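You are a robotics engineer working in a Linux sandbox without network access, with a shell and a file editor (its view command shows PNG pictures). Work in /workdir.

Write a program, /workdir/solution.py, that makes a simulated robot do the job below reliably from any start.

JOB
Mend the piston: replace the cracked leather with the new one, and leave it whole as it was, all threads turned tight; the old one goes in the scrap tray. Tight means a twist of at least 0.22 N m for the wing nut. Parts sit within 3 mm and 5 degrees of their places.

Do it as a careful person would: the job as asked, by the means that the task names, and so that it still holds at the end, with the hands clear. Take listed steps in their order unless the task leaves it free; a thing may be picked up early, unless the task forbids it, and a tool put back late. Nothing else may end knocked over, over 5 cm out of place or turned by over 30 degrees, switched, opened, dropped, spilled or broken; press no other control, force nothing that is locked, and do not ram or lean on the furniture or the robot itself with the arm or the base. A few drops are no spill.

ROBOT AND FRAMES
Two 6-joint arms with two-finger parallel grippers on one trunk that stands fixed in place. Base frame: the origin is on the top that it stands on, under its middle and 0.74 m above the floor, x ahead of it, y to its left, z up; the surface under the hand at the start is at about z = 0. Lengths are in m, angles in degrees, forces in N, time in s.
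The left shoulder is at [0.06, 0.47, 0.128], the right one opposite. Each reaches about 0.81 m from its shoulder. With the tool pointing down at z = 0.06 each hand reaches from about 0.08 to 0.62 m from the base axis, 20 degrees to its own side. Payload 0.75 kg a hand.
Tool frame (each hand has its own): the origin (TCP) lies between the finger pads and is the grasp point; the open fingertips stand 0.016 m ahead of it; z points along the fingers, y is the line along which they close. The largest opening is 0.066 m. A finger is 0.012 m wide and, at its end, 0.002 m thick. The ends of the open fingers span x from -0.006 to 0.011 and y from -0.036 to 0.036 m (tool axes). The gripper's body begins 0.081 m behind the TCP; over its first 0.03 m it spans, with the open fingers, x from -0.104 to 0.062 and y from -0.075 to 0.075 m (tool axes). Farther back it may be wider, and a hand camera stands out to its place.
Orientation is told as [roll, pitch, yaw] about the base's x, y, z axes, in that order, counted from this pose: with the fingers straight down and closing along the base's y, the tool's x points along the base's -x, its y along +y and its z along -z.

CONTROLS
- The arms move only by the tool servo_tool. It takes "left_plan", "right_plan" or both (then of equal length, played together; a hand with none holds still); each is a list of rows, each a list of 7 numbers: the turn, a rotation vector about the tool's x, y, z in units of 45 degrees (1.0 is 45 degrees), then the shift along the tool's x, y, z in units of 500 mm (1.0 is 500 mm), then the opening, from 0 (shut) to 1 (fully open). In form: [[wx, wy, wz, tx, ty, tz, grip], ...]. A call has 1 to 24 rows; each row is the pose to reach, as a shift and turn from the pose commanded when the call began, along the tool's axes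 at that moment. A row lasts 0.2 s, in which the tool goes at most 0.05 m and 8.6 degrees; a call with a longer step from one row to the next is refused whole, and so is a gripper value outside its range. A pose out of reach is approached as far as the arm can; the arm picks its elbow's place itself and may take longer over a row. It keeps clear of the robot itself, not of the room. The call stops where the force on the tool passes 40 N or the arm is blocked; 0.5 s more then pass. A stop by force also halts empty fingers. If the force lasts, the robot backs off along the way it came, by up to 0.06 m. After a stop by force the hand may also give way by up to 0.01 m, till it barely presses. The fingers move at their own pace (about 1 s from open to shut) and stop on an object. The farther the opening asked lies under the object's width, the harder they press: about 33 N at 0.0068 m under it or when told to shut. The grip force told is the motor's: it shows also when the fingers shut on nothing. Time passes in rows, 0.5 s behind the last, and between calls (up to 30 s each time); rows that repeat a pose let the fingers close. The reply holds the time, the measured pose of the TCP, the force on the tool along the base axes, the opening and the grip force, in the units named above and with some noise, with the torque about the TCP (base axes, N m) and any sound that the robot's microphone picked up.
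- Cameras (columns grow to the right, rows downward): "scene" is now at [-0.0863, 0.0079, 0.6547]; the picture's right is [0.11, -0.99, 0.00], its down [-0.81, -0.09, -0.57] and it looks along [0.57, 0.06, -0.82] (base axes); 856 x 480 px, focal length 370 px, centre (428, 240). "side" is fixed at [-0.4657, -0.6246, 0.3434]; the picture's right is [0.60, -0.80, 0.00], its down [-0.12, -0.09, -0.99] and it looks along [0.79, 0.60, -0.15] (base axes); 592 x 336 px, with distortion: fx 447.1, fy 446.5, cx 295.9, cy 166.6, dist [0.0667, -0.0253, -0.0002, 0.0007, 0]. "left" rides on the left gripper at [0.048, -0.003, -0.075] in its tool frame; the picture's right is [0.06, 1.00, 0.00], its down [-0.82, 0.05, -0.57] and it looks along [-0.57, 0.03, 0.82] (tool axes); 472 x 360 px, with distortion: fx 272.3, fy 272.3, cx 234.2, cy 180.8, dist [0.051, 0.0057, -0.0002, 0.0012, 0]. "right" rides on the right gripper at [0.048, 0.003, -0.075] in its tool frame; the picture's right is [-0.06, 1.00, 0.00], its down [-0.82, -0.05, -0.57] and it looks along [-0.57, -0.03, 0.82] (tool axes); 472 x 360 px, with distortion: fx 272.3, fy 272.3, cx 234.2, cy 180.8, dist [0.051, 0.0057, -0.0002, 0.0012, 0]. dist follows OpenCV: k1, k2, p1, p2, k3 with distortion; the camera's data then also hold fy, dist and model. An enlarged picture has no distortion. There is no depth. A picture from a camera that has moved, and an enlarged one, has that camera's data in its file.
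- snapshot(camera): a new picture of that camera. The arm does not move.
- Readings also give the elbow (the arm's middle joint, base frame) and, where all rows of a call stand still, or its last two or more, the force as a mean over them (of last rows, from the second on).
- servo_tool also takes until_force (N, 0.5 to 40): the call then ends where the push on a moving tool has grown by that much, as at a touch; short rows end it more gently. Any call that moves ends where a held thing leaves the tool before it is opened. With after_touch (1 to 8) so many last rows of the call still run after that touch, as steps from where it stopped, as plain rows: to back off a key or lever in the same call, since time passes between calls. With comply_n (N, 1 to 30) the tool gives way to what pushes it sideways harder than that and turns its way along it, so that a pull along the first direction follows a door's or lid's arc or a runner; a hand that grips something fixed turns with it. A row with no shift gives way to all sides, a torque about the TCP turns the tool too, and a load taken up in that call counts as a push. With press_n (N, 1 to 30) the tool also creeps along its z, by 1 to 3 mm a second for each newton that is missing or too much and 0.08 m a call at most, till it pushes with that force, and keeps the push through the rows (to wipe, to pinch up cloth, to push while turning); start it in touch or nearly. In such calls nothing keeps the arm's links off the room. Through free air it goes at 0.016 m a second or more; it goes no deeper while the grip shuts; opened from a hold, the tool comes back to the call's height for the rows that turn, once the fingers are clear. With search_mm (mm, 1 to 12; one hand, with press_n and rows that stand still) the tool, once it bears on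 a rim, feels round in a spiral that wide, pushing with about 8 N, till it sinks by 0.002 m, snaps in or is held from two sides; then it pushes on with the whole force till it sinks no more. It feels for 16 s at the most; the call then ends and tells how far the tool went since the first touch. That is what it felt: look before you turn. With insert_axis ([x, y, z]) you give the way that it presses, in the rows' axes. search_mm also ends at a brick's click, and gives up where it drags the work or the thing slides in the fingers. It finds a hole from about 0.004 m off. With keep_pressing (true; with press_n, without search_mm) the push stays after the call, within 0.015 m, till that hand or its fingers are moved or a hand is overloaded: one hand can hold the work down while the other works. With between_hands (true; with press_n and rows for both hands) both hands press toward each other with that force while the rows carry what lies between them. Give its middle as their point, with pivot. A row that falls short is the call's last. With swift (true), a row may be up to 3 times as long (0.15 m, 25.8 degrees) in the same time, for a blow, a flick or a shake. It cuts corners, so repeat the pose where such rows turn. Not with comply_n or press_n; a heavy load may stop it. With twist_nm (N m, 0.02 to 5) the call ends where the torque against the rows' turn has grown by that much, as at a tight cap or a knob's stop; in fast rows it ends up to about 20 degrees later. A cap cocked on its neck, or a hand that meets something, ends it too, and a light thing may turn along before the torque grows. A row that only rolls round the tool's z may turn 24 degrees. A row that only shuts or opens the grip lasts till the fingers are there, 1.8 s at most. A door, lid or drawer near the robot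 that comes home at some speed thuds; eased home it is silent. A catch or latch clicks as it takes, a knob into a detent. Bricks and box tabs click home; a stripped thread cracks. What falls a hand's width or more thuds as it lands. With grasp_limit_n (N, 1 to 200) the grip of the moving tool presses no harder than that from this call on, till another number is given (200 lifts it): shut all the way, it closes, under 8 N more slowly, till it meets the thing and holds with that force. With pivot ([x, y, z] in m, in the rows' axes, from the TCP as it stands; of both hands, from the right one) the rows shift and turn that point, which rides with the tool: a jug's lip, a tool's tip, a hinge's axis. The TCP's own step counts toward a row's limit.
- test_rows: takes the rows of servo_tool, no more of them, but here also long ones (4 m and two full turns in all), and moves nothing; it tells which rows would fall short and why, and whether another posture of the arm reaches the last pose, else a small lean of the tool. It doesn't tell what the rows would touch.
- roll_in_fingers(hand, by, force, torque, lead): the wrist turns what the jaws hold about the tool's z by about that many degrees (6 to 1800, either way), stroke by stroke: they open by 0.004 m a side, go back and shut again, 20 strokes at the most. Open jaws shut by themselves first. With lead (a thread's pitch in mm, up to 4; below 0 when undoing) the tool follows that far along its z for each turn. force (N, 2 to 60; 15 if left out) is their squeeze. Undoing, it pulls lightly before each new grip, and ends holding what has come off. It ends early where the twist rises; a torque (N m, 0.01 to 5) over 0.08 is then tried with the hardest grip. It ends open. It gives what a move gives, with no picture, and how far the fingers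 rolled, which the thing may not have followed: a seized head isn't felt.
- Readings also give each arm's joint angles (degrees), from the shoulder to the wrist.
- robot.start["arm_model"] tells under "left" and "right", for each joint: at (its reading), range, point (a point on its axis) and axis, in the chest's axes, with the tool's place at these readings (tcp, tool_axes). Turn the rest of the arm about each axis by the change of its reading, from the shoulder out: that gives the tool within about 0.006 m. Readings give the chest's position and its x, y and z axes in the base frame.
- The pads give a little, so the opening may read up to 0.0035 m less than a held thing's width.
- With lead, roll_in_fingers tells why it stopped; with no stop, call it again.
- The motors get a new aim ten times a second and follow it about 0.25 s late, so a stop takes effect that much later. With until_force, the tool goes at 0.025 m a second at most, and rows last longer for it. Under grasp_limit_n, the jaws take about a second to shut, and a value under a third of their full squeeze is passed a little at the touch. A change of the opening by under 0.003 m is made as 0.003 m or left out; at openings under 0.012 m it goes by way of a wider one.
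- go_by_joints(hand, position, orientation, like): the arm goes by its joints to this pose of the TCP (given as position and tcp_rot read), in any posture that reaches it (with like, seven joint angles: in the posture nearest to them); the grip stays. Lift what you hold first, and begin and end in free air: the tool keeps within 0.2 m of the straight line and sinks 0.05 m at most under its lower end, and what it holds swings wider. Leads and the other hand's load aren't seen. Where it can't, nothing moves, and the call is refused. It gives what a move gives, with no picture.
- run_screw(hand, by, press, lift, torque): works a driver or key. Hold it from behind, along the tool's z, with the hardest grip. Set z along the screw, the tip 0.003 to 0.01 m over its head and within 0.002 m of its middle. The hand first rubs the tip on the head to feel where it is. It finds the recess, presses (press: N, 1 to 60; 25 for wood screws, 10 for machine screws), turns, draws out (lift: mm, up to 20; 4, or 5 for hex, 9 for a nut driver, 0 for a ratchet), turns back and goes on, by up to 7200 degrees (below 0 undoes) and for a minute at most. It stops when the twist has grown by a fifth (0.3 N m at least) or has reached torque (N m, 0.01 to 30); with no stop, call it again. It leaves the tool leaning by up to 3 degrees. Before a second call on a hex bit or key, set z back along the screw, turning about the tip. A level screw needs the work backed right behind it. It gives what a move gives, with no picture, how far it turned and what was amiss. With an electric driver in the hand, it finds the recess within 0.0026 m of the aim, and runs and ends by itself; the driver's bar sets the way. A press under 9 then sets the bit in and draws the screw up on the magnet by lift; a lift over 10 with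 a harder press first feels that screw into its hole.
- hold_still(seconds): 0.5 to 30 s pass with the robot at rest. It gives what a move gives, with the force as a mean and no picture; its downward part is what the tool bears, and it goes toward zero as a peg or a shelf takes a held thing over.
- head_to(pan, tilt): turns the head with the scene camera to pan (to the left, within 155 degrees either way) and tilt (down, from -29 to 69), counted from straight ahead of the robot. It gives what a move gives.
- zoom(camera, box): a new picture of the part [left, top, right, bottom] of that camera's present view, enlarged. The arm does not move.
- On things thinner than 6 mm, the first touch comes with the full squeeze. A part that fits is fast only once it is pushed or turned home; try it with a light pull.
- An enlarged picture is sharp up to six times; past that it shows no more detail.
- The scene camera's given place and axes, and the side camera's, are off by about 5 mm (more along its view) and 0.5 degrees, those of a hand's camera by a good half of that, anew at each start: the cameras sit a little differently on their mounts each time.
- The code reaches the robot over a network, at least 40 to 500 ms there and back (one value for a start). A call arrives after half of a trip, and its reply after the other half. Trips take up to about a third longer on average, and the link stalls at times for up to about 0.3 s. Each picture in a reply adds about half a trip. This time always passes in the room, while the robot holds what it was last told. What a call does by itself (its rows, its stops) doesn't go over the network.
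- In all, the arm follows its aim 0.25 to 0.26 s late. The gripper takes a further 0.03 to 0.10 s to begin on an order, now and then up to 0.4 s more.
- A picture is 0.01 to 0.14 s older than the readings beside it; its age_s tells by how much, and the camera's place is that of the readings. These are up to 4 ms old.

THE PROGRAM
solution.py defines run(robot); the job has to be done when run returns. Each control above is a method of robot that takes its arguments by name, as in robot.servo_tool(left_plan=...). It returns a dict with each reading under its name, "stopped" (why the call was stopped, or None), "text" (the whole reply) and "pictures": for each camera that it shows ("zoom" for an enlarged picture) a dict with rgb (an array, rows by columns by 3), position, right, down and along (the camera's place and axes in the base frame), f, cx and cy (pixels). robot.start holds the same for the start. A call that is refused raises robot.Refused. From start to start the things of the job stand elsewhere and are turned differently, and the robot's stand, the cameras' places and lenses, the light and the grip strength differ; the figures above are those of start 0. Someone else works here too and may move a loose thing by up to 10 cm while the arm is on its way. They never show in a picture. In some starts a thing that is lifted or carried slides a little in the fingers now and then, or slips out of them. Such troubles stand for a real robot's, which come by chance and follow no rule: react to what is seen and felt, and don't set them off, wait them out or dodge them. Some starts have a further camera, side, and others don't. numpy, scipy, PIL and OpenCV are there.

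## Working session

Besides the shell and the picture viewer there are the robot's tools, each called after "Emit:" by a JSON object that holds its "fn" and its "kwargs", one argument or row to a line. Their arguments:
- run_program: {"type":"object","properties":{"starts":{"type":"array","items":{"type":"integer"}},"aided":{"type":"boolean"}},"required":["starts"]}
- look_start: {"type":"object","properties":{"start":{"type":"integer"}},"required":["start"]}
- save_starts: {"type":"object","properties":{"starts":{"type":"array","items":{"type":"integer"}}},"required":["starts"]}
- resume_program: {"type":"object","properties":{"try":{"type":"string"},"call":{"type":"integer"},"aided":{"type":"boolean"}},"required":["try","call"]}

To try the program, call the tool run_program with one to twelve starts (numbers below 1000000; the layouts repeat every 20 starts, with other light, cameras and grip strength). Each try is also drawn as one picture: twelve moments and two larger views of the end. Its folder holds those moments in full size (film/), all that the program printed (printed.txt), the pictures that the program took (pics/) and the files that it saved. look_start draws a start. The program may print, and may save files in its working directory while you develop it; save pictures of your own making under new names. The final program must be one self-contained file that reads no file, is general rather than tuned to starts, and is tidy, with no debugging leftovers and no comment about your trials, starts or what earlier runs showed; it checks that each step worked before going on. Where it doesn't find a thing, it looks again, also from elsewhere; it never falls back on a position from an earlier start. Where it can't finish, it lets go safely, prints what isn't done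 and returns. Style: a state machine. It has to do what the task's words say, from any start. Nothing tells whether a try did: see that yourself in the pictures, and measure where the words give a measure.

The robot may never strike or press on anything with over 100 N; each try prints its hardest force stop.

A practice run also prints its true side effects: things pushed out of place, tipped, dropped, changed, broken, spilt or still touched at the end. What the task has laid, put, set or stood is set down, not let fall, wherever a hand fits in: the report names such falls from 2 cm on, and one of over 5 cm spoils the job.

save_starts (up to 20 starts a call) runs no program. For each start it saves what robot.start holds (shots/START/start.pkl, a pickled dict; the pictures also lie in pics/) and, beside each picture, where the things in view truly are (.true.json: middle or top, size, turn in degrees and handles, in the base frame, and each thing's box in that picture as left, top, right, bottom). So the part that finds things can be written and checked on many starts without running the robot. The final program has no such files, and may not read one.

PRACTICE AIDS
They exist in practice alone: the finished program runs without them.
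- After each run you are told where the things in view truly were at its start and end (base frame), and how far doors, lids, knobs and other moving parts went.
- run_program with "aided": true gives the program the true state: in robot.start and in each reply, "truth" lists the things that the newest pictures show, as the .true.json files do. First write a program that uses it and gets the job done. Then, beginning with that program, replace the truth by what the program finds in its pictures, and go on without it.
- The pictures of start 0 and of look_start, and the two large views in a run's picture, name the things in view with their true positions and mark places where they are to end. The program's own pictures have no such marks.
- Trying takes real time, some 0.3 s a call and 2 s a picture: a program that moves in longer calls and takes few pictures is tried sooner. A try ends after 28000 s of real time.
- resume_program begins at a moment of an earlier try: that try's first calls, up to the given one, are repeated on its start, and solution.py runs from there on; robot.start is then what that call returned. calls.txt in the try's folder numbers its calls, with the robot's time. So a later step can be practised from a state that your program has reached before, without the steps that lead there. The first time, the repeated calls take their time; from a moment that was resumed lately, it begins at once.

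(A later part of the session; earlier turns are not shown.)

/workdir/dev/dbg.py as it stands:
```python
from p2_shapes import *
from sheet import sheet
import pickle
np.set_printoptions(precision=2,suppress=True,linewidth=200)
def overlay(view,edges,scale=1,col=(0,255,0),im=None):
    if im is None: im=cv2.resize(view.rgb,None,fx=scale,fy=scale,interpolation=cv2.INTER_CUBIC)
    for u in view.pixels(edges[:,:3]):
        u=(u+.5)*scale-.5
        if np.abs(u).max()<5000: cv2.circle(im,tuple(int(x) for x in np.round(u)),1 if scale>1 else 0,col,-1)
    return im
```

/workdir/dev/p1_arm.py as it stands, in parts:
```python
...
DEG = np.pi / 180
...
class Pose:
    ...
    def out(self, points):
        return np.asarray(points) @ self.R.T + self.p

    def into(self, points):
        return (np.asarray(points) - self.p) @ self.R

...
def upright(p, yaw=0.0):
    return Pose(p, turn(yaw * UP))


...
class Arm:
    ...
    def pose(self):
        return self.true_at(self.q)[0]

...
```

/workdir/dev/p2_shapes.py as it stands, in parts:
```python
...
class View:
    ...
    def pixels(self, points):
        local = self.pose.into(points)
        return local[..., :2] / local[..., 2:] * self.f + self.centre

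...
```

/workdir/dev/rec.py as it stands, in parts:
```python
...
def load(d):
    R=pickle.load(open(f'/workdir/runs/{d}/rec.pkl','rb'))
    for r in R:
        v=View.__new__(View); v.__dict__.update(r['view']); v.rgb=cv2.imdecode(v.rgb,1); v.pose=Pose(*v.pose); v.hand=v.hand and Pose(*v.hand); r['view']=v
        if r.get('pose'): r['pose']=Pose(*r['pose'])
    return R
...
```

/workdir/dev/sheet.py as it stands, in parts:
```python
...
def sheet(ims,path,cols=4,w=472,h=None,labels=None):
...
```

```bash
cd /workdir/dev; cat p6*.py | tail -n +421; cat tail.py rec.py build.py
```

```text
        error = self.try_sight(arm) or (self.try_sight(arm, wide=True) and self.try_sight(arm))
        if not error:
            raise Trouble("the piston does not look as it should")
        return np.array(error)

    def see_nut(self):
        """The nut's pose on the rod."""
        bench, arm = self.bench, self.left
        view = hand_view(arm, bench.on_rod(0.125).p, 0.036)
        guesses = [pose for z in NUT_HEIGHTS for pose in turned(bench.on_rod(z), 6)]
        fits = [refine(view, NUT, pose, spread_of(0.7, 3, 0.5, 5), view.screens)
                for _, pose in matches(view, NUT, guesses, 1.5 * MM, view.screens)[:3]]
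        pose, borne = max(fits, key=lambda fit: fit[1])
        if borne < 0.4:
            raise Trouble("the wing nut is not seen on the rod")
        bench.nut_height = float(np.clip(pose.p[2], bench.nut.seat, THREAD_TOP))
        return pose

    def look_in_hand(self, arm):
        view = hand_view(arm, (arm.pose * arm.held).out([0, 0, arm.load.height * 0.6]), arm.load.radius + 0.011)
        held, borne = find_held(view, arm.load.shape, arm.held)
        if borne > 0.4:
            arm.held = held
        return borne > 0.4

    def home_in(self, arm, part):
        """Comes over a part on the table, following it by sight. Gives the pose for the grasp."""
        bench = self.bench
        for _ in range(4):
            grasp = bench.stance_to_take(arm, part, part.pose)
            if not grasp:
                raise Trouble(f"the {arm.side} hand cannot get at the {part.name}")
            bench.travel(arm, grasp.moved(HOVER * UP), part)
            view = hand_view(arm, part.pose.p + 0.01 * UP, 0.055)
            pose, borne = find_standing(view, part.shape, around(part.pose, 0.018, 1), 0.011, view.screens, spread_of(10, 3, 1, 5))
            if borne < 0.5:
                raise Trouble(f"the {part.name} is not where it was")
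            moved = norm(pose.p - part.pose.p) > 0.008 or (part is bench.nut and abs(wrap(pose.yaw - part.pose.yaw, np.pi)) > 15 * DEG)
            grasp = grasp.moved(pose.p - part.pose.p, wrap(pose.yaw - part.pose.yaw, np.pi) * UP * (part is bench.nut))
            part.pose = upright(pose.p, pose.yaw)
            if not moved:
                return grasp
        raise Trouble(f"the {part.name} does not keep still")

    def lined_up(self, part):
        """How the held part is to stand over the rod, so that the arm has it easy."""
        bench, arm = self.bench, self.left
        wish = 90 * DEG if part is bench.nut else 60 * DEG

        def cost(at):
            hand = at.moved(0.13 * UP) * arm.held.inverse()
            return abs(arm.roll_at(hand) - wish) + 200 * max(0.0, 0.002 - arm.spare(hand))
        return min(turned(bench.piston, 5, 360), key=cost)

    def aim_at_rod(self, at):
        """Looks past the held part at the rod, and at the part in the fingers."""
        arm = self.left
        hand = at.moved((ROD_TIP + 0.014) * UP) * arm.held.inverse()
        ahead = upright([0, 0, 0], hand.yaw).out([arm.load.radius + 0.008, 0, 0])
        self.bench.travel(arm, arm.within_reach(hand.moved(ahead)))
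        if not self.look_in_hand(arm):
            raise Trouble(f"the {arm.load.name} is not seen in the hand")
        self.try_sight(arm)
        arm.move(at.moved((ROD_TIP + 0.012) * UP) * arm.held.inverse())

    # handling

    def close_on(self, arm, part):
        arm.jaws(0)
        part.handled = True
        if not arm.grips(part):
            raise Trouble(f"the fingers have not got the {part.name}")

    def take(self, arm, part, at):
        arm.load, arm.held, part.pose = part, arm.pose.inverse() * at, None
        arm.held.p[1] = 0.0

    def lift_off(self, part):
        bench, arm = self.bench, self.left
        at = bench.on_rod(part.seat)
        if part is bench.nut:
            at = upright(arm.pose.p - (part.grip + TIP) * UP, arm.pose.yaw + 90 * DEG)
        self.take(arm, part, at)
        bench.stack.remove(part)
        arm.move(pointing_down(bench.on_rod(ROD_TIP + 0.014 + part.grip + TIP).p, arm.pose.yaw), step=0.01)

    def set_down(self, arm, hand):
        """Puts the load on the table or in the tray, where it would be with the hand at this pose."""
        part, place = arm.load, hand * arm.held
        self.bench.travel(arm, hand.moved(HOVER * UP))
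        self.look_in_hand(arm)
        place = upright(place.p, place.yaw)
        hand = place * arm.held.inverse()
        self.reach(arm, hand.moved(0.008 * UP), across=2 * MM)
        for depth in (0.004, 0.008, 0.012):
            if arm.press(hand.moved(-depth * UP)) > 2.2 * MM:
                break
        else:
            raise Trouble(f"nothing takes the {part.name}'s weight")
        at = arm.pose * arm.held
        arm.release(min(OPEN, part.width + 0.016))
        part.pose = upright([*at.p[:2], place.p[2]], at.yaw)
        arm.move(arm.within_reach(arm.pose.moved(HOVER * UP)))

    def tray_places(self):
        return [self.bench.tray * Pose([x, 0, TRAY_FLOOR]) for x in (0, -0.012, 0.012)]

    def nut_grasp(self, yaw):
        return self.bench.nut.grasp(self.bench.on_rod(min(self.bench.nut_height, THREAD_TOP)), yaw)

    def grip_nut(self, roll):
        """Takes the nut by its hub, between the wings, with the wrist about at this angle."""
        bench, arm = self.bench, self.left
        wish = arm.bearing(bench.piston.p) + roll
        self.over_piston(wish)
        yaw = wish + wrap(self.see_nut().yaw + 90 * DEG - wish, np.pi)
        bench.travel(arm, arm.within_reach(pointing_down(bench.on_rod(OVER_ROD).p, yaw)))
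        self.reach(arm, self.nut_grasp(yaw))
        self.close_on(arm, bench.nut)

    def regrip_nut(self, back, look):
        arm = self.left
        arm.jaws(OPEN)
        arm.roll(back)
        yaw = arm.pose.yaw
        if look:
            yaw += wrap(self.see_nut().yaw + 90 * DEG - yaw, np.pi)
        arm.settle(self.nut_grasp(yaw), 1.2 * MM, 1.2 * MM)
        self.close_on(arm, self.bench.nut)

    def nut_lifts(self):
        """A light pull tells whether the nut is off its thread."""
        arm = self.left
        start = arm.pose
        arm.press(start.moved(0.006 * UP))
        return arm.pose.p[2] - start.p[2] > 3 * MM and arm.grips(self.bench.nut)


def run(robot):
    Job(robot).run()
# ---- development tail
import pickle, time, traceback
np.set_printoptions(precision=1, suppress=True, linewidth=220)
LOG=open('log.txt','w'); REC=[]; CTX={}
def log(*a): print('%.0f'%CTX.get('t',0),*a,file=LOG,flush=True)
NAMES={'spreader':'brass spreader','weight':'iron valve weight'}
def keep(tag,view,**kw):
    v=View.__new__(View); v.__dict__.update(view.__dict__); v.tensors={}; v.fields={}; v.screens=[]
    ok,buf=cv2.imencode('.png',view.rgb); d=dict(v.__dict__); d['rgb']=buf
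    for k in ('pose','hand'): d[k]=d[k] and (d[k].p,d[k].R)
    REC.append(dict(tag=tag,t=CTX.get('t'),view=d,**kw)); return len(REC)-1
def pz(p): return p and (p.p,p.R)
def drawn(view,shape,pose,screens): return view.pixels(placed(shape.outline(pose,view.pose.p,screens),pose)[:,:3]).astype(np.float32) if pose else np.zeros((0,2))
SH={id(CUP):'CUP',id(NUT):'NUT',id(WEIGHT):'WEIGHT',id(SPREADER):'SPREADER',id(TRAY):'TRAY',id(LEAFLET):'LEAFLET'}
def tru(name):
    t=[t for t in CTX.get('truth') or [] if t['name']==NAMES.get(name,name) and 'centre' in t]
    return t and (np.array(t[0]['centre'])*1e3,t[0]['yaw'],t[0]['tilt'])
def hook():
    g=globals()
    fp,fs,fh,ff,rf=fit_piston,find_standing,find_held,fit_fingertips,refine
    def fit_piston_(view,piston,stack,wide=False):
        seen,b=fp(view,piston,stack,wide); e=piston.error_to(seen)
        i=keep('piston',view,px=view.pixels(seen.out(np.vstack(piston_edges(view,seen,stack))[:,:3])).astype(np.float32),pose=pz(piston),n=len(stack))
        log('  #%d piston'%i,'wide'*wide,e[:3]*1e3,e[3:]/DEG,len(b),b.mean().round(2) if len(b) else 0); return seen,b
    def find_standing_(view,shape,guesses,reach,screens,spread):
        CTX['in']=1; p,b=fs(view,shape,guesses,reach,screens,spread); CTX['in']=0; q=guesses[len(guesses)//2]
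        i=keep('stand '+SH[id(shape)],view,px=drawn(view,shape,p,screens),pose=pz(q))
        log('  #%d stand'%i,SH[id(shape)],'hand' if view.hand else 'scene',p and (p.p*1e3),p and (p.p-q.p)*1e3,p and round(p.yaw/DEG),round(b,2)); return p,b
    def find_held_(view,shape,held):
        CTX['in']=1; h,b=fh(view,shape,held); CTX['in']=0; e=held.error_to(h)
        i=keep('held '+SH[id(shape)],view,px=drawn(view,shape,view.hand*h,view.screens[:1]),pose=pz(held),gap=CTX['gap'])
        log('  #%d held'%i,SH[id(shape)],h.p*1e3,'d',e[:3]*1e3,e[3:]/DEG,round(b,2)); return h,b
    def fit_fingertips_(view,gap):
        x,b=ff(view,gap); log('  #%d tips'%keep('tips',view),x*1e3,round(b,2)); return x,b
    def refine_(view,shape,pose,spread,screens):
        p,b=rf(view,shape,pose,spread,screens)
        if not CTX.get('in'):
            i=keep('refine '+SH[id(shape)],view,px=drawn(view,shape,p,screens),pose=pz(pose)) if not REC or REC[-1]['t']!=CTX['t'] else len(REC)-1
            log('  #%d refine'%i,SH[id(shape)],p.p*1e3,round(p.yaw/DEG,1),round(b,2))
        return p,b
    g.update(fit_piston=fit_piston_,find_standing=find_standing_,find_held=find_held_,fit_fingertips=fit_fingertips_,refine=refine_)
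    rd=Arm.read
    def read(self,reply):
        rd(self,reply); CTX['t']=reply['time_s']; CTX['gap']=self.gap; CTX['n']=CTX.get('n',0)
        extra=[l for l in reply['text'].split('\n') if not l.startswith(('left','right','chest','head','time','stops so far'))]
        if extra and reply is not self.robot.start: log('  !!',self.side,'call',CTX['n'],extra,'gap',self.gap)
        if reply is not self.robot.start and np.abs(self.force).max()>22: log('  !F',self.side,self.force,self.pose.p*1e3)
    Arm.read=read
    def wrapm(cls,name,after):
        f=getattr(cls,name)
        def w(self,*a,**k):
            r=f(self,*a,**k); after(self,a,r); return r
        w.__name__=name; setattr(cls,name,w)
    wrapm(Arm,'press',lambda A,a,r: log('  press',A.side,(A.pose*A.held if A.load else A.pose).p*1e3,'left %.1f'%(r*1e3),'F',A.force))
    wrapm(Arm,'jaws',lambda A,a,r: A.grip==0 and log('  shut',A.side,A.pose.p*1e3,'yaw %.0f lean %.1f q6 %.0f'%(A.pose.yaw/DEG,A.pose.lean/DEG,A.q[5]/DEG),A.gap))
    wrapm(Arm,'roll',lambda A,a,r: A.grip==0 and log('  roll %.0f'%(a[0]/DEG),A.pose.p*1e3,'q6 %.1f Tz %.2f'%(A.q[5]/DEG,A.torque[2]),A.gap))
    wrapm(Arm,'settle',lambda A,a,r: r or log('  unsettled',A.side,A.pose.error_to(a[0])[:3]*1e3))
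    for n in 'survey unscrew take_off park scrap fetch fit tighten screw_down pull_tight inspect recover give_up'.split():
        def mk(n,f):
            def w(self):
                b=self.bench; log(n.upper(),'call',CTX['n'],[a.load and a.load.name for a in self.arms],len(b.stack),'cpu %.0f'%time.process_time())
                try: return f(self)
                except Exception as e:
                    log('TROUBLE',repr(e),'call',CTX['n'],[f'{x.name}:{x.lineno}' for x in traceback.extract_tb(e.__traceback__)][1:]); raise
            return w
        setattr(Job,n,mk(n,getattr(Job,n)))
class Proxy:
    def __init__(s,r): s._r=r; s.start=r.start; s.Refused=r.Refused
    def __getattr__(s,n):
        f=getattr(s._r,n)
        def w(**k):
            CTX['n']=CTX.get('n',0)+1; r=f(**k)
            if n in('zoom','snapshot') and r.get('truth') is not None:
                T={t['name']:(t['centre'],t['yaw'],t['tilt']) for t in r['truth'] if 'centre' in t}; old=CTX.setdefault('T',{})
                for name,t in T.items():
                    if name not in old or np.abs(np.subtract(t[0],old[name][0])).max()>.0015 or abs(t[2]-old[name][2])>2: log('    true',name,np.array(t[0])*1e3,t[1],t[2]); old[name]=t
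            return r
        return w
def run(robot):
    hook()
    try: Job(Proxy(robot)).run()
    finally:
        log('END calls',CTX['n'],'cpu %.0f'%time.process_time()); pickle.dump(REC,open('rec.pkl','wb'))
from dbg import *
import sys,re
def load(d):
    R=pickle.load(open(f'/workdir/runs/{d}/rec.pkl','rb'))
    for r in R:
        v=View.__new__(View); v.__dict__.update(r['view']); v.rgb=cv2.imdecode(v.rgb,1); v.pose=Pose(*v.pose); v.hand=v.hand and Pose(*v.hand); r['view']=v
        if r.get('pose'): r['pose']=Pose(*r['pose'])
    return R
if __name__=='__main__':
    ims=[];labels=[]
    for spec in sys.argv[2:]:
        d,pat=spec.split(':'); R=load(d)
        idx=[int(i) for i in pat.split(',')] if pat[0].isdigit() or pat[0]=='-' else [i for i,r in enumerate(R) if re.search(pat,r['tag'])]
        for i in idx:
            r=R[i]; im=cv2.resize(r['view'].rgb,None,fx=2,fy=2,interpolation=cv2.INTER_CUBIC)
            for u in r.get('px',[]):
                if np.abs(u).max()<3000: cv2.circle(im,tuple(int(x) for x in np.round((u+.5)*2-.5)),1,(0,255,0),-1)
            h,w=im.shape[:2]; W=int(h*1.31); ims.append(im[:,(w-W)//2:(w-W)//2+W] if w>W+4 else im); labels.append(f"{d[4:]} {i} {r['tag']}")
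    c=int(sys.argv[1]); sheet(ims,'/workdir/pics/a.png',cols=c,w=min(620,1600//c),labels=labels)
import re,sys,glob
parts=sorted(glob.glob('/workdir/dev/p[1-9]_*.py'))
head=open('/workdir/dev/head.txt').read()
s=head+'\n\n'.join(re.sub(r'^from p\d_\w+ import \*\n+','',open(p).read()).rstrip()+'\n' for p in parts)
if len(sys.argv)>1: s+='\n\n'+open('/workdir/dev/tail.py').read()
open('/workdir/solution.py','w').write(s); print(len(s.splitlines()),'lines')
```

```bash
cd /workdir; cat runs/013_start0/log.txt | grep -v "roll\|shut" | cut -c1-170 | head -150; cat start0/pics/000_scene.true.json 2>/dev/null | head -c 1500; ls; ls dev shots | head -80
```

```text
0 SURVEY call 0 [None, None] 4 cpu 0
6     true new leather [258. 278.   9.] 70.0 0
6     true brass spreader [270.  50.  79.] -90.0 0
6     true iron valve weight [270.  50.  99.] -90.0 0
6     true wing nut [270.  50. 120.] -90.0 0
6     true cracked leather [270.  50.  71.] -90.0 0
6   #0 piston wide [-0.7 -0.5  2.4] [ 0.  -0.6  0.4] 958 0.76
6   #0 refine TRAY [ 264.2 -113.    -0.6] 77.1 0.62
6   #0 refine LEAFLET [450.7  -0.    0. ] -9.4 0.73
6   #1 stand CUP scene None None None 0.0
6   #2 stand CUP scene [263.9 278.3   0.7] [-0.6 -0.3  0.7] -1 0.94
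6 UNSCREW call 11 [None, None] 4 cpu 9
25     true scrap tray [ 255. -112.   13.] -103.0 0
25     true piston leaflet [566. -22. 133.] -99.0 0
25   #3 tips [ 0.3 -1.9 -1.4] 0.81
25   #4 piston wide [-12.7   8.9  -0.1] [ 1.3  1.4 -4.6] 927 0.72
25   #5 piston  [-0.1  0.   0.3] [-0. -0.  0.] 921 0.8
30   #6 piston  [1.9 0.9 0.5] [ 0.1  0.1 -0. ] 928 0.71
32   #7 piston  [-2.1  0.1  0.1] [-0.2  0.  -0.2] 908 0.66
35   #8 piston  [-0.  -0.5 -0.4] [-0.1 -0.   0.1] 883 0.72
35   #8 refine NUT [277.7  50.7 105.9] 0.5 0.76
35   #8 refine NUT [277.7  50.8 106.1] 0.4 0.77
35   #8 refine NUT [277.7  50.7 105.9] 173.8 0.56
56   #9 refine NUT [277.9  50.1 106.7] 121.3 0.79
56   #9 refine NUT [278.   50.2 106.9] 121.3 0.79
56   #9 refine NUT [277.9  50.  106.7] 128.0 0.58
150   press left [277.4  48.9 138.5] left -4.2 F [ 1.  -3.  -1.7]
163   press left [275.6  48.8 139.2] left -2.3 F [ 2.9 -4.7  0.7]
165 PARK call 95 ['wing nut', None] 3 cpu 12
165     true wing nut [269.  52. 146.] 29.0 0
165   #10 held NUT [-1.6  0.9 18.3] d [-1.5  0.9 -1.2] [ 0.  -0.3  1.9] 0.74
170     true wing nut [145.  49.  64.] -75.0 0
170   #11 held NUT [-1.7  0.9 18.7] d [-0.1  0.   0.4] [-0.   0.3  0. ] 0.8
175   press left [149.   44.9  -0. ] left 4.0 F [-1.1  2.5 -1. ]
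178 TAKE_OFF call 103 [None, None] 3 cpu 13
183     true wing nut [141.  52.  14.] -75.0 0
183   #12 piston  [0.3 0.5 0.4] [ 0.1 -0.   0.1] 777 0.79
196 PARK call 114 ['weight', None] 2 cpu 13
196     true iron valve weight [271.  51. 140.] -90.0 0
196   #13 held WEIGHT [ 0.   0.9 19.5] d [0.1 0.9 0.1] [ 0.1  0.2 -0. ] 0.86
200     true iron valve weight [266. 180.  56.] -90.0 1
200   #14 held WEIGHT [-0.   0.9 19.6] d [-0.1  0.   0.1] [ 0.  -0.1 -0. ] 0.84
204   press left [270.  179.7  -1.8] left 2.1 F [-0.7 -0.1 -1.4]
207   press left [271.2 177.7  -1.9] left 6.1 F [-2.4  3.8 -2.8]
210 TAKE_OFF call 124 [None, None] 2 cpu 14
214     true iron valve weight [266. 181.   7.] -90.0 0
214   #15 piston  [-0.5 -0.1 -0. ] [-0.2  0.1  0. ] 878 0.77
229   unsettled left [ 0.1  0.6 -1.5]
233 PARK call 138 ['spreader', None] 1 cpu 14
233     true brass spreader [270.  51. 127.] -76.0 1
233   #16 held SPREADER [ 0.6  0.5 32.5] d [-0.5  0.5  3. ] [ 1.3  0.  -0.1] 0.89
236     true brass spreader [384. 137.  60.] -121.0 1
236   #17 held SPREADER [ 0.5  0.6 32.5] d [-0.1  0.   0. ] [ 0.  -0.1 -0.3] 0.85
242   press left [391.2 134.   -1.4] left 2.6 F [ 3.6 -4.1 -0.8]
244 TAKE_OFF call 146 [None, None] 1 cpu 15
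249     true brass spreader [385. 133.  13.] -122.0 0
249   #18 piston  [ 0.  -0.1 -0. ] [-0.2  0.3 -0.1] 584 0.76
265 PARK call 159 ['cracked leather', None] 0 cpu 15
265     true cracked leather [271.  50. 143.] -87.0 1
265   #19 held CUP [ 0.6  0.7 21.7] d [ 1.4  0.7 -1. ] [ 0.7 -0.  -2.7] 0.74
271     true cracked leather [126. -51.  48.] 179.0 1
271   #20 held CUP [ 0.1  0.8 22.2] d [-0.5  0.1  0.5] [-0.1 -0.5 -0. ] 0.72
282   press left [135.7 -62.4   1.4] left 5.3 F [ 0.9 -3.7 -0.1]
284 FETCH call 171 [None, None] 0 cpu 16
299     true cracked leather [126. -55.   9.] -180.0 0
299   #21 tips [ 1.4 -1.1 -2.9] 0.96
299   #22 piston wide [-13.6   6.5   2.4] [1.1 0.7 0.9] 315 0.8
299   #23 piston  [ 0.2  0.  -0. ] [ 0.  -0.  -0.1] 317 0.79
304   #24 stand CUP hand [131.8 -52.    0.8] [-3.9 10.4  0.8] -90 0.85
307   #25 stand CUP hand [132.2 -51.8   0.8] [ 0.4  0.2 -0.1] -90 0.82
318     true cracked leather [126. -56.  51.] -180.0 0
318   #26 held CUP [-0.5 -0.  21.8] d [ 0.2 -0.   0.1] [ 0.1 -0.3  0. ] 0.74
318 SCRAP call 192 [None, 'cracked leather'] 0 cpu 18
318   #27 held CUP [-0.3 -0.  21.4] d [ 0.2 -0.  -0.3] [-0.   0.1 -2.2] 0.71
323     true cracked leather [ 257. -112.  103.] 120.0 1
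323   #28 refine TRAY [ 259.5 -108.3    0.5] 76.7 0.31
323   #28 refine TRAY [ 257.5 -107.9   -2.3] 75.0 0.28
323   #28 refine TRAY [ 258.4 -109.7   -6.7] 76.1 0.32
323 TROUBLE Trouble('the tray is not where it was') call 195 ['scrap:1123']
323 RECOVER call 195 [None, 'cracked leather'] 0 cpu 18
324 SURVEY call 196 [None, 'cracked leather'] 0 cpu 18
329     true cracked leather [ 297. -468.  204.] 105.0 1
329   #29 refine TRAY [ 264.6 -110.9   -0.5] 77.1 0.63
329   #29 refine LEAFLET [450.9  -0.   -0.1] -9.5 0.73
329   #30 stand CUP scene [263.6 278.1   1.2] [-0.3 -0.2  0.5] -1 0.94
329   #31 stand SPREADER scene [392.8 134.8  -0.3] [ 1.6  0.8 -0.3] -45 0.88
329   #32 stand WEIGHT scene [273.2 181.    0.2] [2.  3.2 0.2] 0 0.87
329   #33 stand NUT scene [147.8  51.1  -0.1] [-1.3  6.2 -0.1] 15 0.8
329 SCRAP call 203 [None, 'cracked leather'] 0 cpu 22
329   #34 held CUP [-0.4  0.  21.6] d [-0.1  0.   0.2] [-0.4 -0.1  1.3] 0.78
339     true cracked leather [ 259. -115.   96.] 91.0 2
339   #35 refine TRAY [ 278.4 -115.3   -4.7] 77.3 0.51
339   #35 refine TRAY [ 273.6 -114.3   -4.6] 77.2 0.53
339   #35 refine TRAY [ 278.5 -115.4   -4.7] 77.1 0.53
341     true cracked leather [ 269. -110.   56.] 92.0 1
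341   #36 held CUP [-0.2 -0.  21.3] d [ 0.2 -0.  -0.3] [ 0.3  0.2 -1.9] 0.71
346   press right [ 266.7 -108.1    8.4] left 8.3 F [2.6 5.1 5.2]
349 SURVEY call 213 [None, None] 0 cpu 23
353     true cracked leather [ 270. -111.   13.] 88.0 0
353   #37 refine TRAY [ 260.5 -111.9    0.1] 77.1 0.67
353   #37 refine LEAFLET [450.7   0.   -0. ] -9.4 0.72
353   #38 stand CUP scene [ 277.9 -110.8    4.6] [11.2 -2.7  0.6] -178 0.9
353   #39 stand CUP scene [263.4 277.9   1.5] [-0.2 -0.2  0.3] -1 0.94
353   #40 stand SPREADER scene [392.9 134.9  -0.3] [ 0.1  0.  -0. ] -45 0.9
353   #41 stand WEIGHT scene [273.3 181.    0.2] [0. 0. 0.] 0 0.89
353   #42 stand NUT scene [147.8  51.2  -0.3] [ 0.1  0.  -0.1] 15 0.82
353 FETCH call 221 [None, None] 0 cpu 26
364   #43 stand CUP hand [259.4 276.8  -1.3] [-4.  -1.1 -2.8] -1 0.91
371     true new leather [259. 279.  52.] 71.0 0
371   #44 held CUP [-2.7  0.8 21.8] d [-2.   0.8  0.4] [-0.3 -0.   1.7] 0.87
371 FIT call 229 ['new leather', None] 0 cpu 27
375     true new leather [309.  50. 138.] 113.0 1
375   #45 held CUP [-2.3  0.8 21.3] d [ 0.3  0.  -0.5] [-0.1  0.4 -2.6] 0.82
375   #46 piston  [-0.1  0.6 -1. ] [ 0.3 -0.4 -0. ] 182 0.88
388   unsettled left [ 0.3  0.4 -1.2]
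391   press left [277.9  49.8 109.8] left 0.7 F [-2.3  1.6 -2.9]
395   press left [277.9  48.8  63.1] left 5.2 F [-2.1  4.6 -1.9]
400     true new leather [270.  50.  71.] 111.0 0
400   #47 piston  [-0.1 -0.5  0.6] [-0.2  0.1  0. ] 576 0.79
400 FETCH call 248 [None, None] 1 cpu 27
405   #48 stand SPREADER hand [389.9 135.   -0.7] [-3.   0.2 -0.4] -45 0.85
411     true brass spreader [385. 133.  54.] -125.0 1
411   #49 held SPREADER [-2.8  1.1 28. ] d [-3.   1.1  0.4] [-0.1  0.3 -0.1] 0.85
411 FIT call 256 ['spreader', None] 1 cpu 28
415     true brass spreader [300.  48. 149.] -70.0 0
415   #50 held SPREADER [-2.8  1.1 27.9] d [-0.   0.  -0.1] [ 0.  -0.1 -0. ] 0.86
415   #51 piston  [-0.3  0.7  0.2] [ 0.3  0.  -0.1] 363 0.84
428   unsettled left [ 0.1  0.7 -0.1]
431   press left [277.8  49.7 110.6] left 1.5 F [-3.   5.8 -6.4]
434   press left [278.2  48.8  65.7] left 3.6 F [ 1.3 -3.8  0.3]
441     true brass spreader [270.  51.  79.] -71.0 0
441   #52 piston  [ 0.4 -0.9  0.1] [-0.6 -0.4  0. ] 894 0.8
441 FETCH call 276 [None, None] 2 cpu 29
446   #53 stand WEIGHT hand [270.9 178.4  -0.8] [-2.4 -2.6 -0.9] 0 0.86
453     true iron valve weight [266. 184.  48.] -90.0 0
453   #54 held WEIGHT [-0.1  1.  20. ] d [-0.7  1.   0.6] [-0.4  0.3 -0. ] 0.82
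453 FIT call 284 ['weight', None] 2 cpu 29
456     true iron valve weight [296.  49. 137.] -95.0 0
456   #55 held WEIGHT [-0.1  1.  20. ] d [ 0.  -0.   0.1] [-0.   0.1  0. ] 0.83
456   #56 piston  [-0.4  0.5 -0.4] [ 0.1  0.3 -0.1] 635 0.81
463   press left [278.   49.  109.9] left 0.8 F [-1.7  2.2 -3.6]
466   press left [278.1  48.7  92.2] left 4.2 F [ 2.2 -3.1 -1. ]
472     true iron valve weight [270.  51.  99.] -95.0 0
472   #57 piston  [ 0.4 -0.4  0.5] [-0.1 -0.2  0.1] 777 0.78
472 FETCH call 298 [None, None] 3 cpu 30
477   #58 stand NUT hand [148.7  45.6  -0.1] [ 0.9 -5.5  0.2] 15 0.84
491     true wing nut [140.  53.  56.] -75.0 0
491   #59 held NUT [-1.2  0.9 19.4] d [-1.5  0.9 -0.1] [-0.1  0.1 -0.1] 0.84
491 FIT call 311 ['wing nut', None] 3 cpu 31
497     true wing nut [303.  65. 149.] 25.0 1
dev
pics
runs
shots
solution.py
start0
dev:
__pycache__
allobs.pkl
allv.pkl
an1.py
an10.py
an2.py
an3.py
an4.py
an5.py
an6.py
an7.py
an8.py
an9.py
ba.py
ba2.py
base.py
build.py
cam0.py
dbg.py
ex.py
head.txt
kin.py
layouts.py
old
p1_arm.py
p2_shapes.py
p3_things.py
p4_see.py
p5_bench.py
p6_job.py
pnp0.pkl
pnp5.pkl
rec.py
sheet.py
showrec.py
t_scene.py
tail.py

shots:
0
1
10
11
12
13
14
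15
16
17
18
19
2
3
4
5
6
7
8
9
```

```bash
cd /workdir/dev; cat dbg.py sheet.py; python3 - <<'E'
import json
for t in json.load(open('/workdir/shots/0/pics/000_scene.true.json')) if False else []: pass
import glob
print(glob.glob('/workdir/shots/0/*'),glob.glob('/workdir/shots/0/pics/*'))
E
python3 - <<'E'
import sys; sys.path.insert(0,'/workdir/dev')
from rec import *
R=load('013_start0')
ims=[cv2.resize(R[i]['view'].rgb,None,fx=2,fy=2,interpolation=cv2.INTER_CUBIC) for i in (37,35)]
print([im.shape for im in ims])
h,w=ims[0].shape[:2]; ims[0]=ims[0][:,(w-int(h*1.31))//2:(w+int(h*1.31))//2]
sheet(ims,'/workdir/pics/a.png',cols=2,w=800,labels=['37','35'])
E
```

```text
from p2_shapes import *
from sheet import sheet
import pickle
np.set_printoptions(precision=2,suppress=True,linewidth=200)
def overlay(view,edges,scale=1,col=(0,255,0),im=None):
    if im is None: im=cv2.resize(view.rgb,None,fx=scale,fy=scale,interpolation=cv2.INTER_CUBIC)
    for u in view.pixels(edges[:,:3]):
        u=(u+.5)*scale-.5
        if np.abs(u).max()<5000: cv2.circle(im,tuple(int(x) for x in np.round(u)),1 if scale>1 else 0,col,-1)
    return im
import numpy as np, cv2
from PIL import Image
def sheet(ims,path,cols=4,w=472,h=None,labels=None):
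    h=h or int(round(w*ims[0].shape[0]/ims[0].shape[1]))
    rows=(len(ims)+cols-1)//cols
    W=np.zeros((rows*h,cols*w,3),np.uint8)
    for j,im in enumerate(ims):
        s=min(w/im.shape[1],h/im.shape[0])
        t=cv2.resize(im,(int(im.shape[1]*s),int(im.shape[0]*s)),interpolation=cv2.INTER_AREA if s<1 else cv2.INTER_CUBIC)
        t=np.ascontiguousarray(t)
        if labels is not None: cv2.putText(t,str(labels[j]),(3,14),cv2.FONT_HERSHEY_SIMPLEX,0.45,(0,255,255),1)
        W[(j//cols)*h:(j//cols)*h+t.shape[0],(j%cols)*w:(j%cols)*w+t.shape[1]]=t
    Image.fromarray(W).save(path)
['/workdir/shots/0/start.pkl', '/workdir/shots/0/pics'] ['/workdir/shots/0/pics/000_scene.png', '/workdir/shots/0/pics/000_left.json', '/workdir/shots/0/pics/000_left.png', '/workdir/shots/0/pics/000_side.true.json', '/workdir/shots/0/pics/000_scene.json', '/workdir/shots/0/pics/000_scene.true.json', '/workdir/shots/0/pics/000_right.true.json', '/workdir/shots/0/pics/000_right.png', '/workdir/shots/0/pics/000_left.true.json', '/workdir/shots/0/pics/000_side.json', '/workdir/shots/0/pics/000_right.json', '/workdir/shots/0/pics/000_side.png']
[(960, 1712, 3), (714, 944, 3)]
```

View /workdir/pics/a.png

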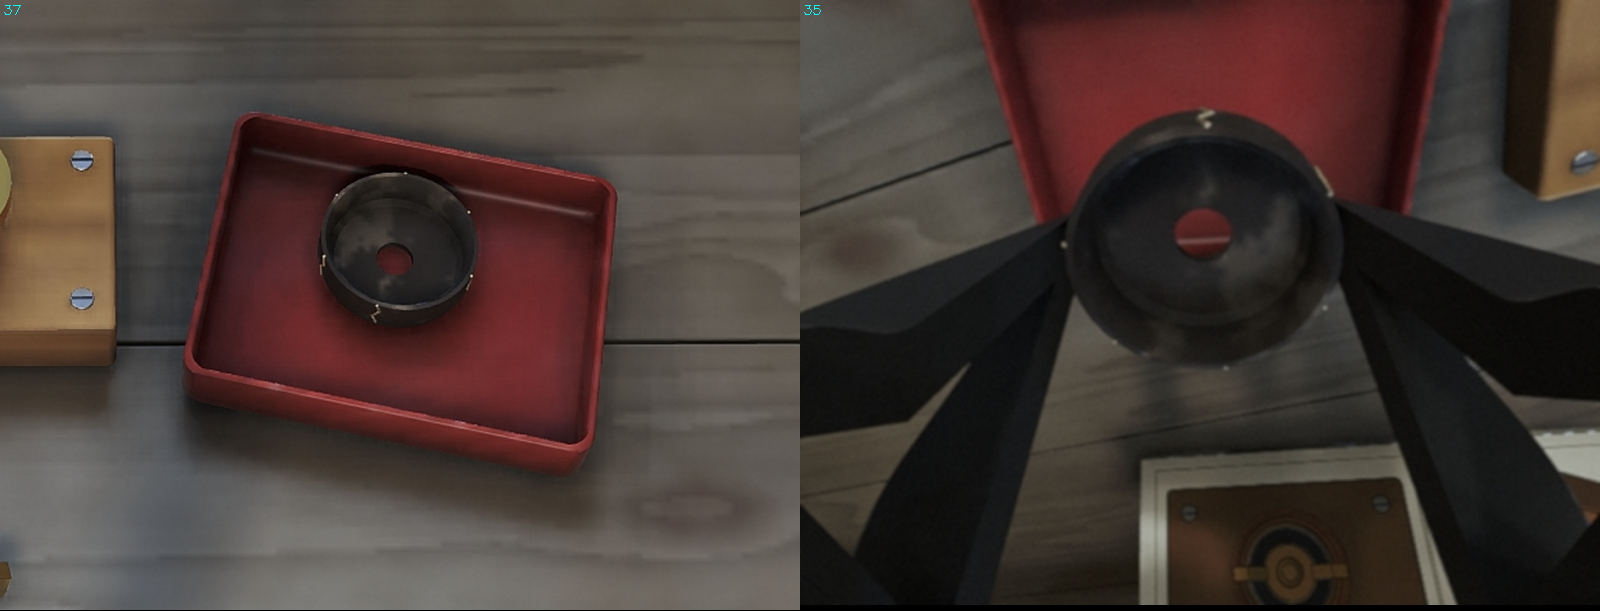

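```bash
cd /workdir/dev; python3 - <<'E'
import json
for t in json.load(open('/workdir/shots/0/pics/000_scene.true.json')):
    print({k:v for k,v in t.items() if k!='box'})
from rec import *
R=load('013_start0')
v=R[37]['view']
# rectify onto z=25 level in tray frame
import p3_things as P
T=P.upright([.2625,-.1115,0],77.1*DEG)
def rect(v,z,T):
    xs=np.arange(-85,85,.2)*1e-3; ys=np.arange(-70,70,.2)*1e-3
    g=np.dstack([*np.meshgrid(xs,ys),np.full((len(ys),len(xs)),z)])
    px=v.pixels(T.out(g)).astype(np.float32)
    im=cv2.remap(v.rgb,px[...,0],px[...,1],cv2.INTER_CUBIC)
    for k in range(-80,81,10):
        cv2.line(im,(int((k+85)*5),340),(int((k+85)*5),360),(0,255,0),1)
    for k in range(-60,61,10):
        cv2.line(im,(415,int((k+70)*5)),(435,int((k+70)*5)),(0,255,0),1)
    return im
sheet([rect(v,.025,T),rect(R[28]['view'],.025,T)],'/workdir/pics/a.png',cols=2,w=850)
print(T.into(v.pose.p),T.into(R[28]['view'].pose.p))
E
```

```text
Traceback (most recent call last):
  File "<stdin>", line 3, in <module>
AttributeError: 'str' object has no attribute 'items'
```

View /workdir/pics/a.png

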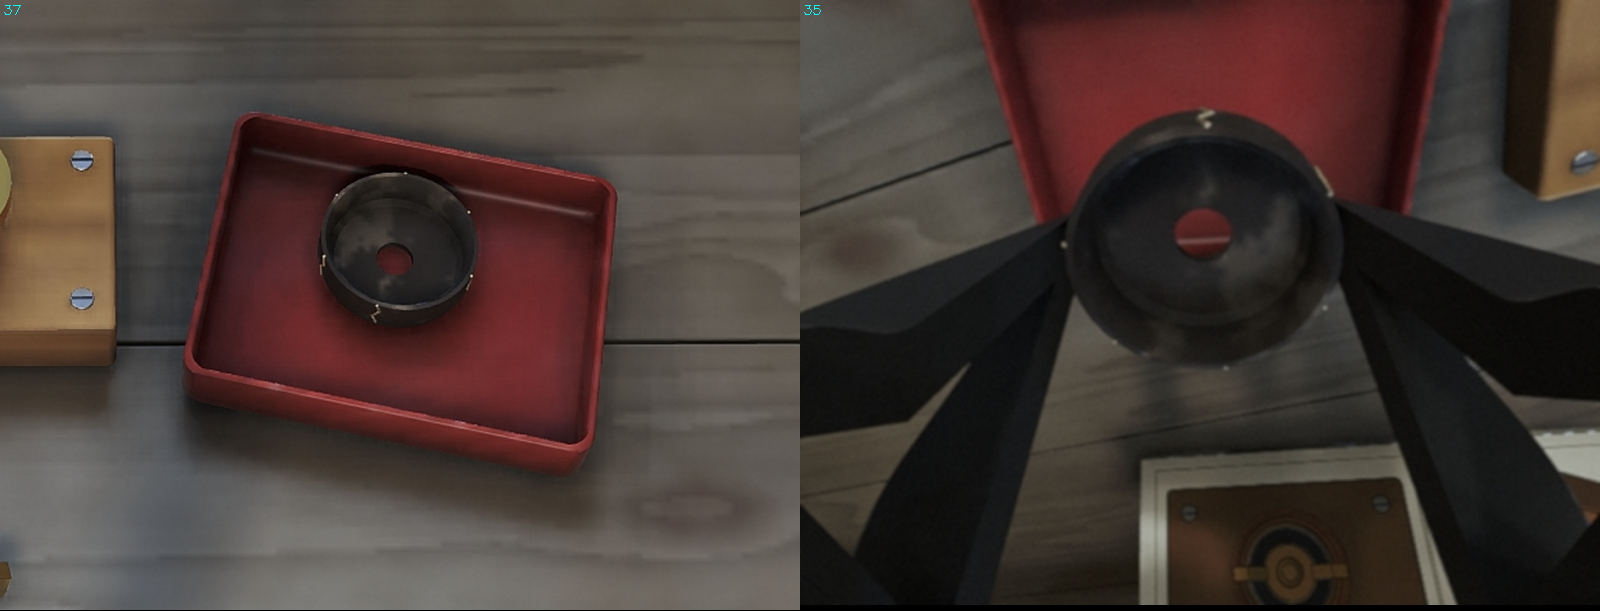

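```bash
cd /workdir/dev; head -c 1500 /workdir/shots/0/pics/000_scene.true.json | tr -d ' \n'; echo; python3 - <<'E'
from rec import *
R=load('013_start0')
v=R[37]['view']
import p3_things as P
T=P.upright([.2625,-.1115,0],77.1*DEG)
def rect(v,z,T):
    xs=np.arange(-85,85,.2)*1e-3; ys=np.arange(-70,70,.2)*1e-3
    g=np.dstack([*np.meshgrid(xs,ys),np.full((len(ys),len(xs)),z)])
    px=v.pixels(T.out(g)).astype(np.float32)
    im=cv2.remap(v.rgb,px[...,0],px[...,1],cv2.INTER_CUBIC)
    for k in range(-80,81,10):
        cv2.line(im,(int((k+85)*5),340),(int((k+85)*5),360),(0,255,0),1)
    for k in range(-60,61,10):
        cv2.line(im,(415,int((k+70)*5)),(435,int((k+70)*5)),(0,255,0),1)
    return im
sheet([rect(v,.025,T),rect(R[28]['view'],.025,T)],'/workdir/pics/a.png',cols=2,w=850)
print(T.into(v.pose.p),T.into(R[28]['view'].pose.p))
E
```

```text
{"time_s":0.0,"things":[{"name":"newleather","centre":[0.258,0.278,0.009],"size":[0.056,0.056,0.018],"yaw":70.0,"tilt":0,"foot_top_z":[0.0,0.018],"box":[297,255,327,283]},{"name":"brassspreader","centre":[0.27,0.05,0.079],"size":[0.044,0.042,0.026],"yaw":-90.0,"tilt":0,"foot_top_z":[0.066,0.092],"box":[414,254,437,268]},{"name":"ironvalveweight","centre":[0.27,0.05,0.099],"size":[0.04,0.038,0.014],"yaw":-90.0,"tilt":0,"foot_top_z":[0.092,0.106],"box":[414,246,437,261]},{"name":"wingnut","centre":[0.27,0.05,0.12],"size":[0.054,0.024,0.028],"yaw":-90.0,"tilt":0,"foot_top_z":[0.106,0.134],"box":[410,236,441,253]},{"name":"crackedleather","centre":[0.27,0.05,0.071],"size":[0.056,0.056,0.018],"yaw":-90.0,"tilt":0,"foot_top_z":[0.062,0.08],"box":[410,247,441,272]},{"name":"scraptray","top":[0.255,-0.112,0.004],"size":[0.128,0.098],"yaw":-103.0},{"name":"pistonleaflet","centre":[0.566,-0.022,0.133],"size":[0.42,0.193,0.265],"yaw":-99.0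,"tilt":0,"foot_top_z":[0.0,0.265],"box":[373,41,597,220]},{"name":"scraptray","centre":[0.255,-0.112,0.013],"size":[0.14,0.11,0.025],"yaw":-103.0,"tilt":0,"foot_top_z":[0.0,0.025],"box":[466,253,550,325]}]}
[0.03 0.36 0.65] [-0.02  0.04  0.19]
```

View /workdir/pics/a.png

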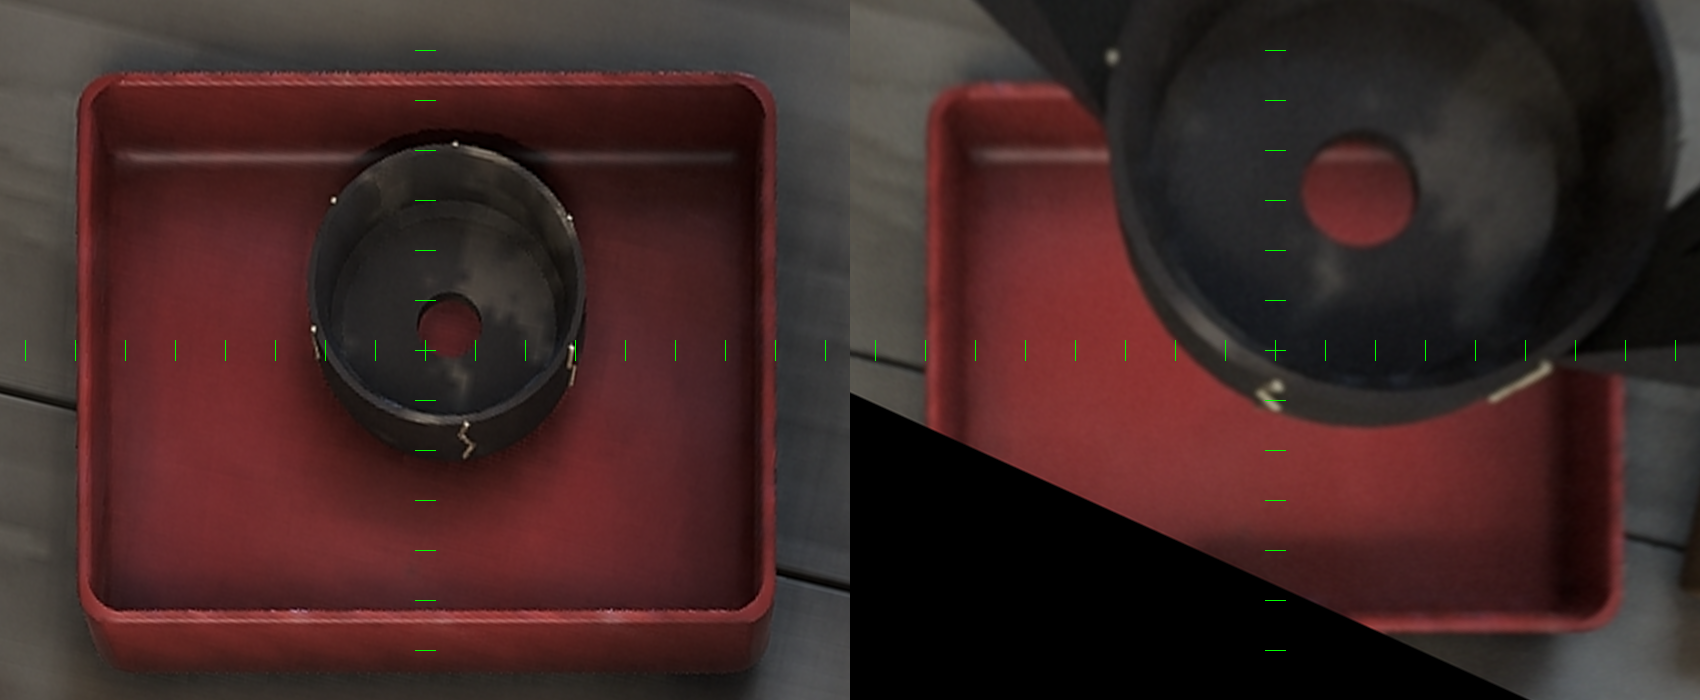

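```bash
cd /workdir; grep -n "^2[123][0-9] " runs/013_start0/log.txt | cut -c1-170; sed -n 128,140p runs/013_start0/calls.txt | cut -c1-260; ls runs/013_start0; grep "^[45][0-9][0-9] \|^6[0-9][0-9] " runs/013_start0/log.txt | tail -n +52| cut -c1-130 | awk 'NR<14 || NR>50'
```

```text
72:210 TAKE_OFF call 124 [None, None] 2 cpu 14
73:214     true iron valve weight [266. 181.   7.] -90.0 0
74:214   #15 piston  [-0.5 -0.1 -0. ] [-0.2  0.1  0. ] 878 0.77
75:229   unsettled left [ 0.1  0.6 -1.5]
76:230   shut left [278.6  48.8  95.5] yaw -3 lean 0.6 q6 55 0.0251
77:233 PARK call 138 ['spreader', None] 1 cpu 14
78:233     true brass spreader [270.  51. 127.] -76.0 1
79:233   #16 held SPREADER [ 0.6  0.5 32.5] d [-0.5  0.5  3. ] [ 1.3  0.  -0.1] 0.89
80:236     true brass spreader [384. 137.  60.] -121.0 1
81:236   #17 held SPREADER [ 0.5  0.6 32.5] d [-0.1  0.   0. ] [ 0.  -0.1 -0.3] 0.85
128 215.9 s servo_tool
129 217.8 s servo_tool
130 219.8 s servo_tool
131 221.4 s servo_tool
132 222.9 s servo_tool
133 224.3 s servo_tool
134 225.9 s servo_tool
135 227.3 s servo_tool
136 228.7 s servo_tool
137 230.0 s servo_tool
138 232.6 s servo_tool
139 232.8 s zoom
140 236.5 s servo_tool
calls.txt
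film
film.png
log.txt
pics
printed.txt
rec.pkl
solution.py
543   shut left [278.6  47.4 133. ] yaw 33 lean 0.4 q6 90 0.023
546   roll -180 [278.   46.9 132.4] q6 -89.3 Tz 0.05 0.023
551   shut left [279.6  48.  132.5] yaw 32 lean 0.4 q6 90 0.023
554   roll -180 [277.3  46.5 132.2] q6 -89.0 Tz 0.03 0.023
559   shut left [279.1  47.5 131.8] yaw 33 lean 0.5 q6 90 0.023
561   roll -180 [277.7  46.8 131.2] q6 -89.1 Tz 0.08 0.023
567   shut left [279.2  47.8 131.2] yaw 33 lean 0.5 q6 90 0.023
569   roll -180 [277.6  46.5 130.8] q6 -88.8 Tz 0.07 0.023
576   shut left [279.2  47.8 129.5] yaw 32 lean 0.7 q6 90 0.023
578   roll -180 [277.8  47.  129.3] q6 -89.5 Tz 0.00 0.023
584   shut left [279.   47.7 129.3] yaw 32 lean 0.8 q6 90 0.023
586   roll -180 [277.9  46.9 129.1] q6 -88.9 Tz 0.04 0.023
593   shut left [279.2  47.6 127.4] yaw 32 lean 0.9 q6 89 0.023
```

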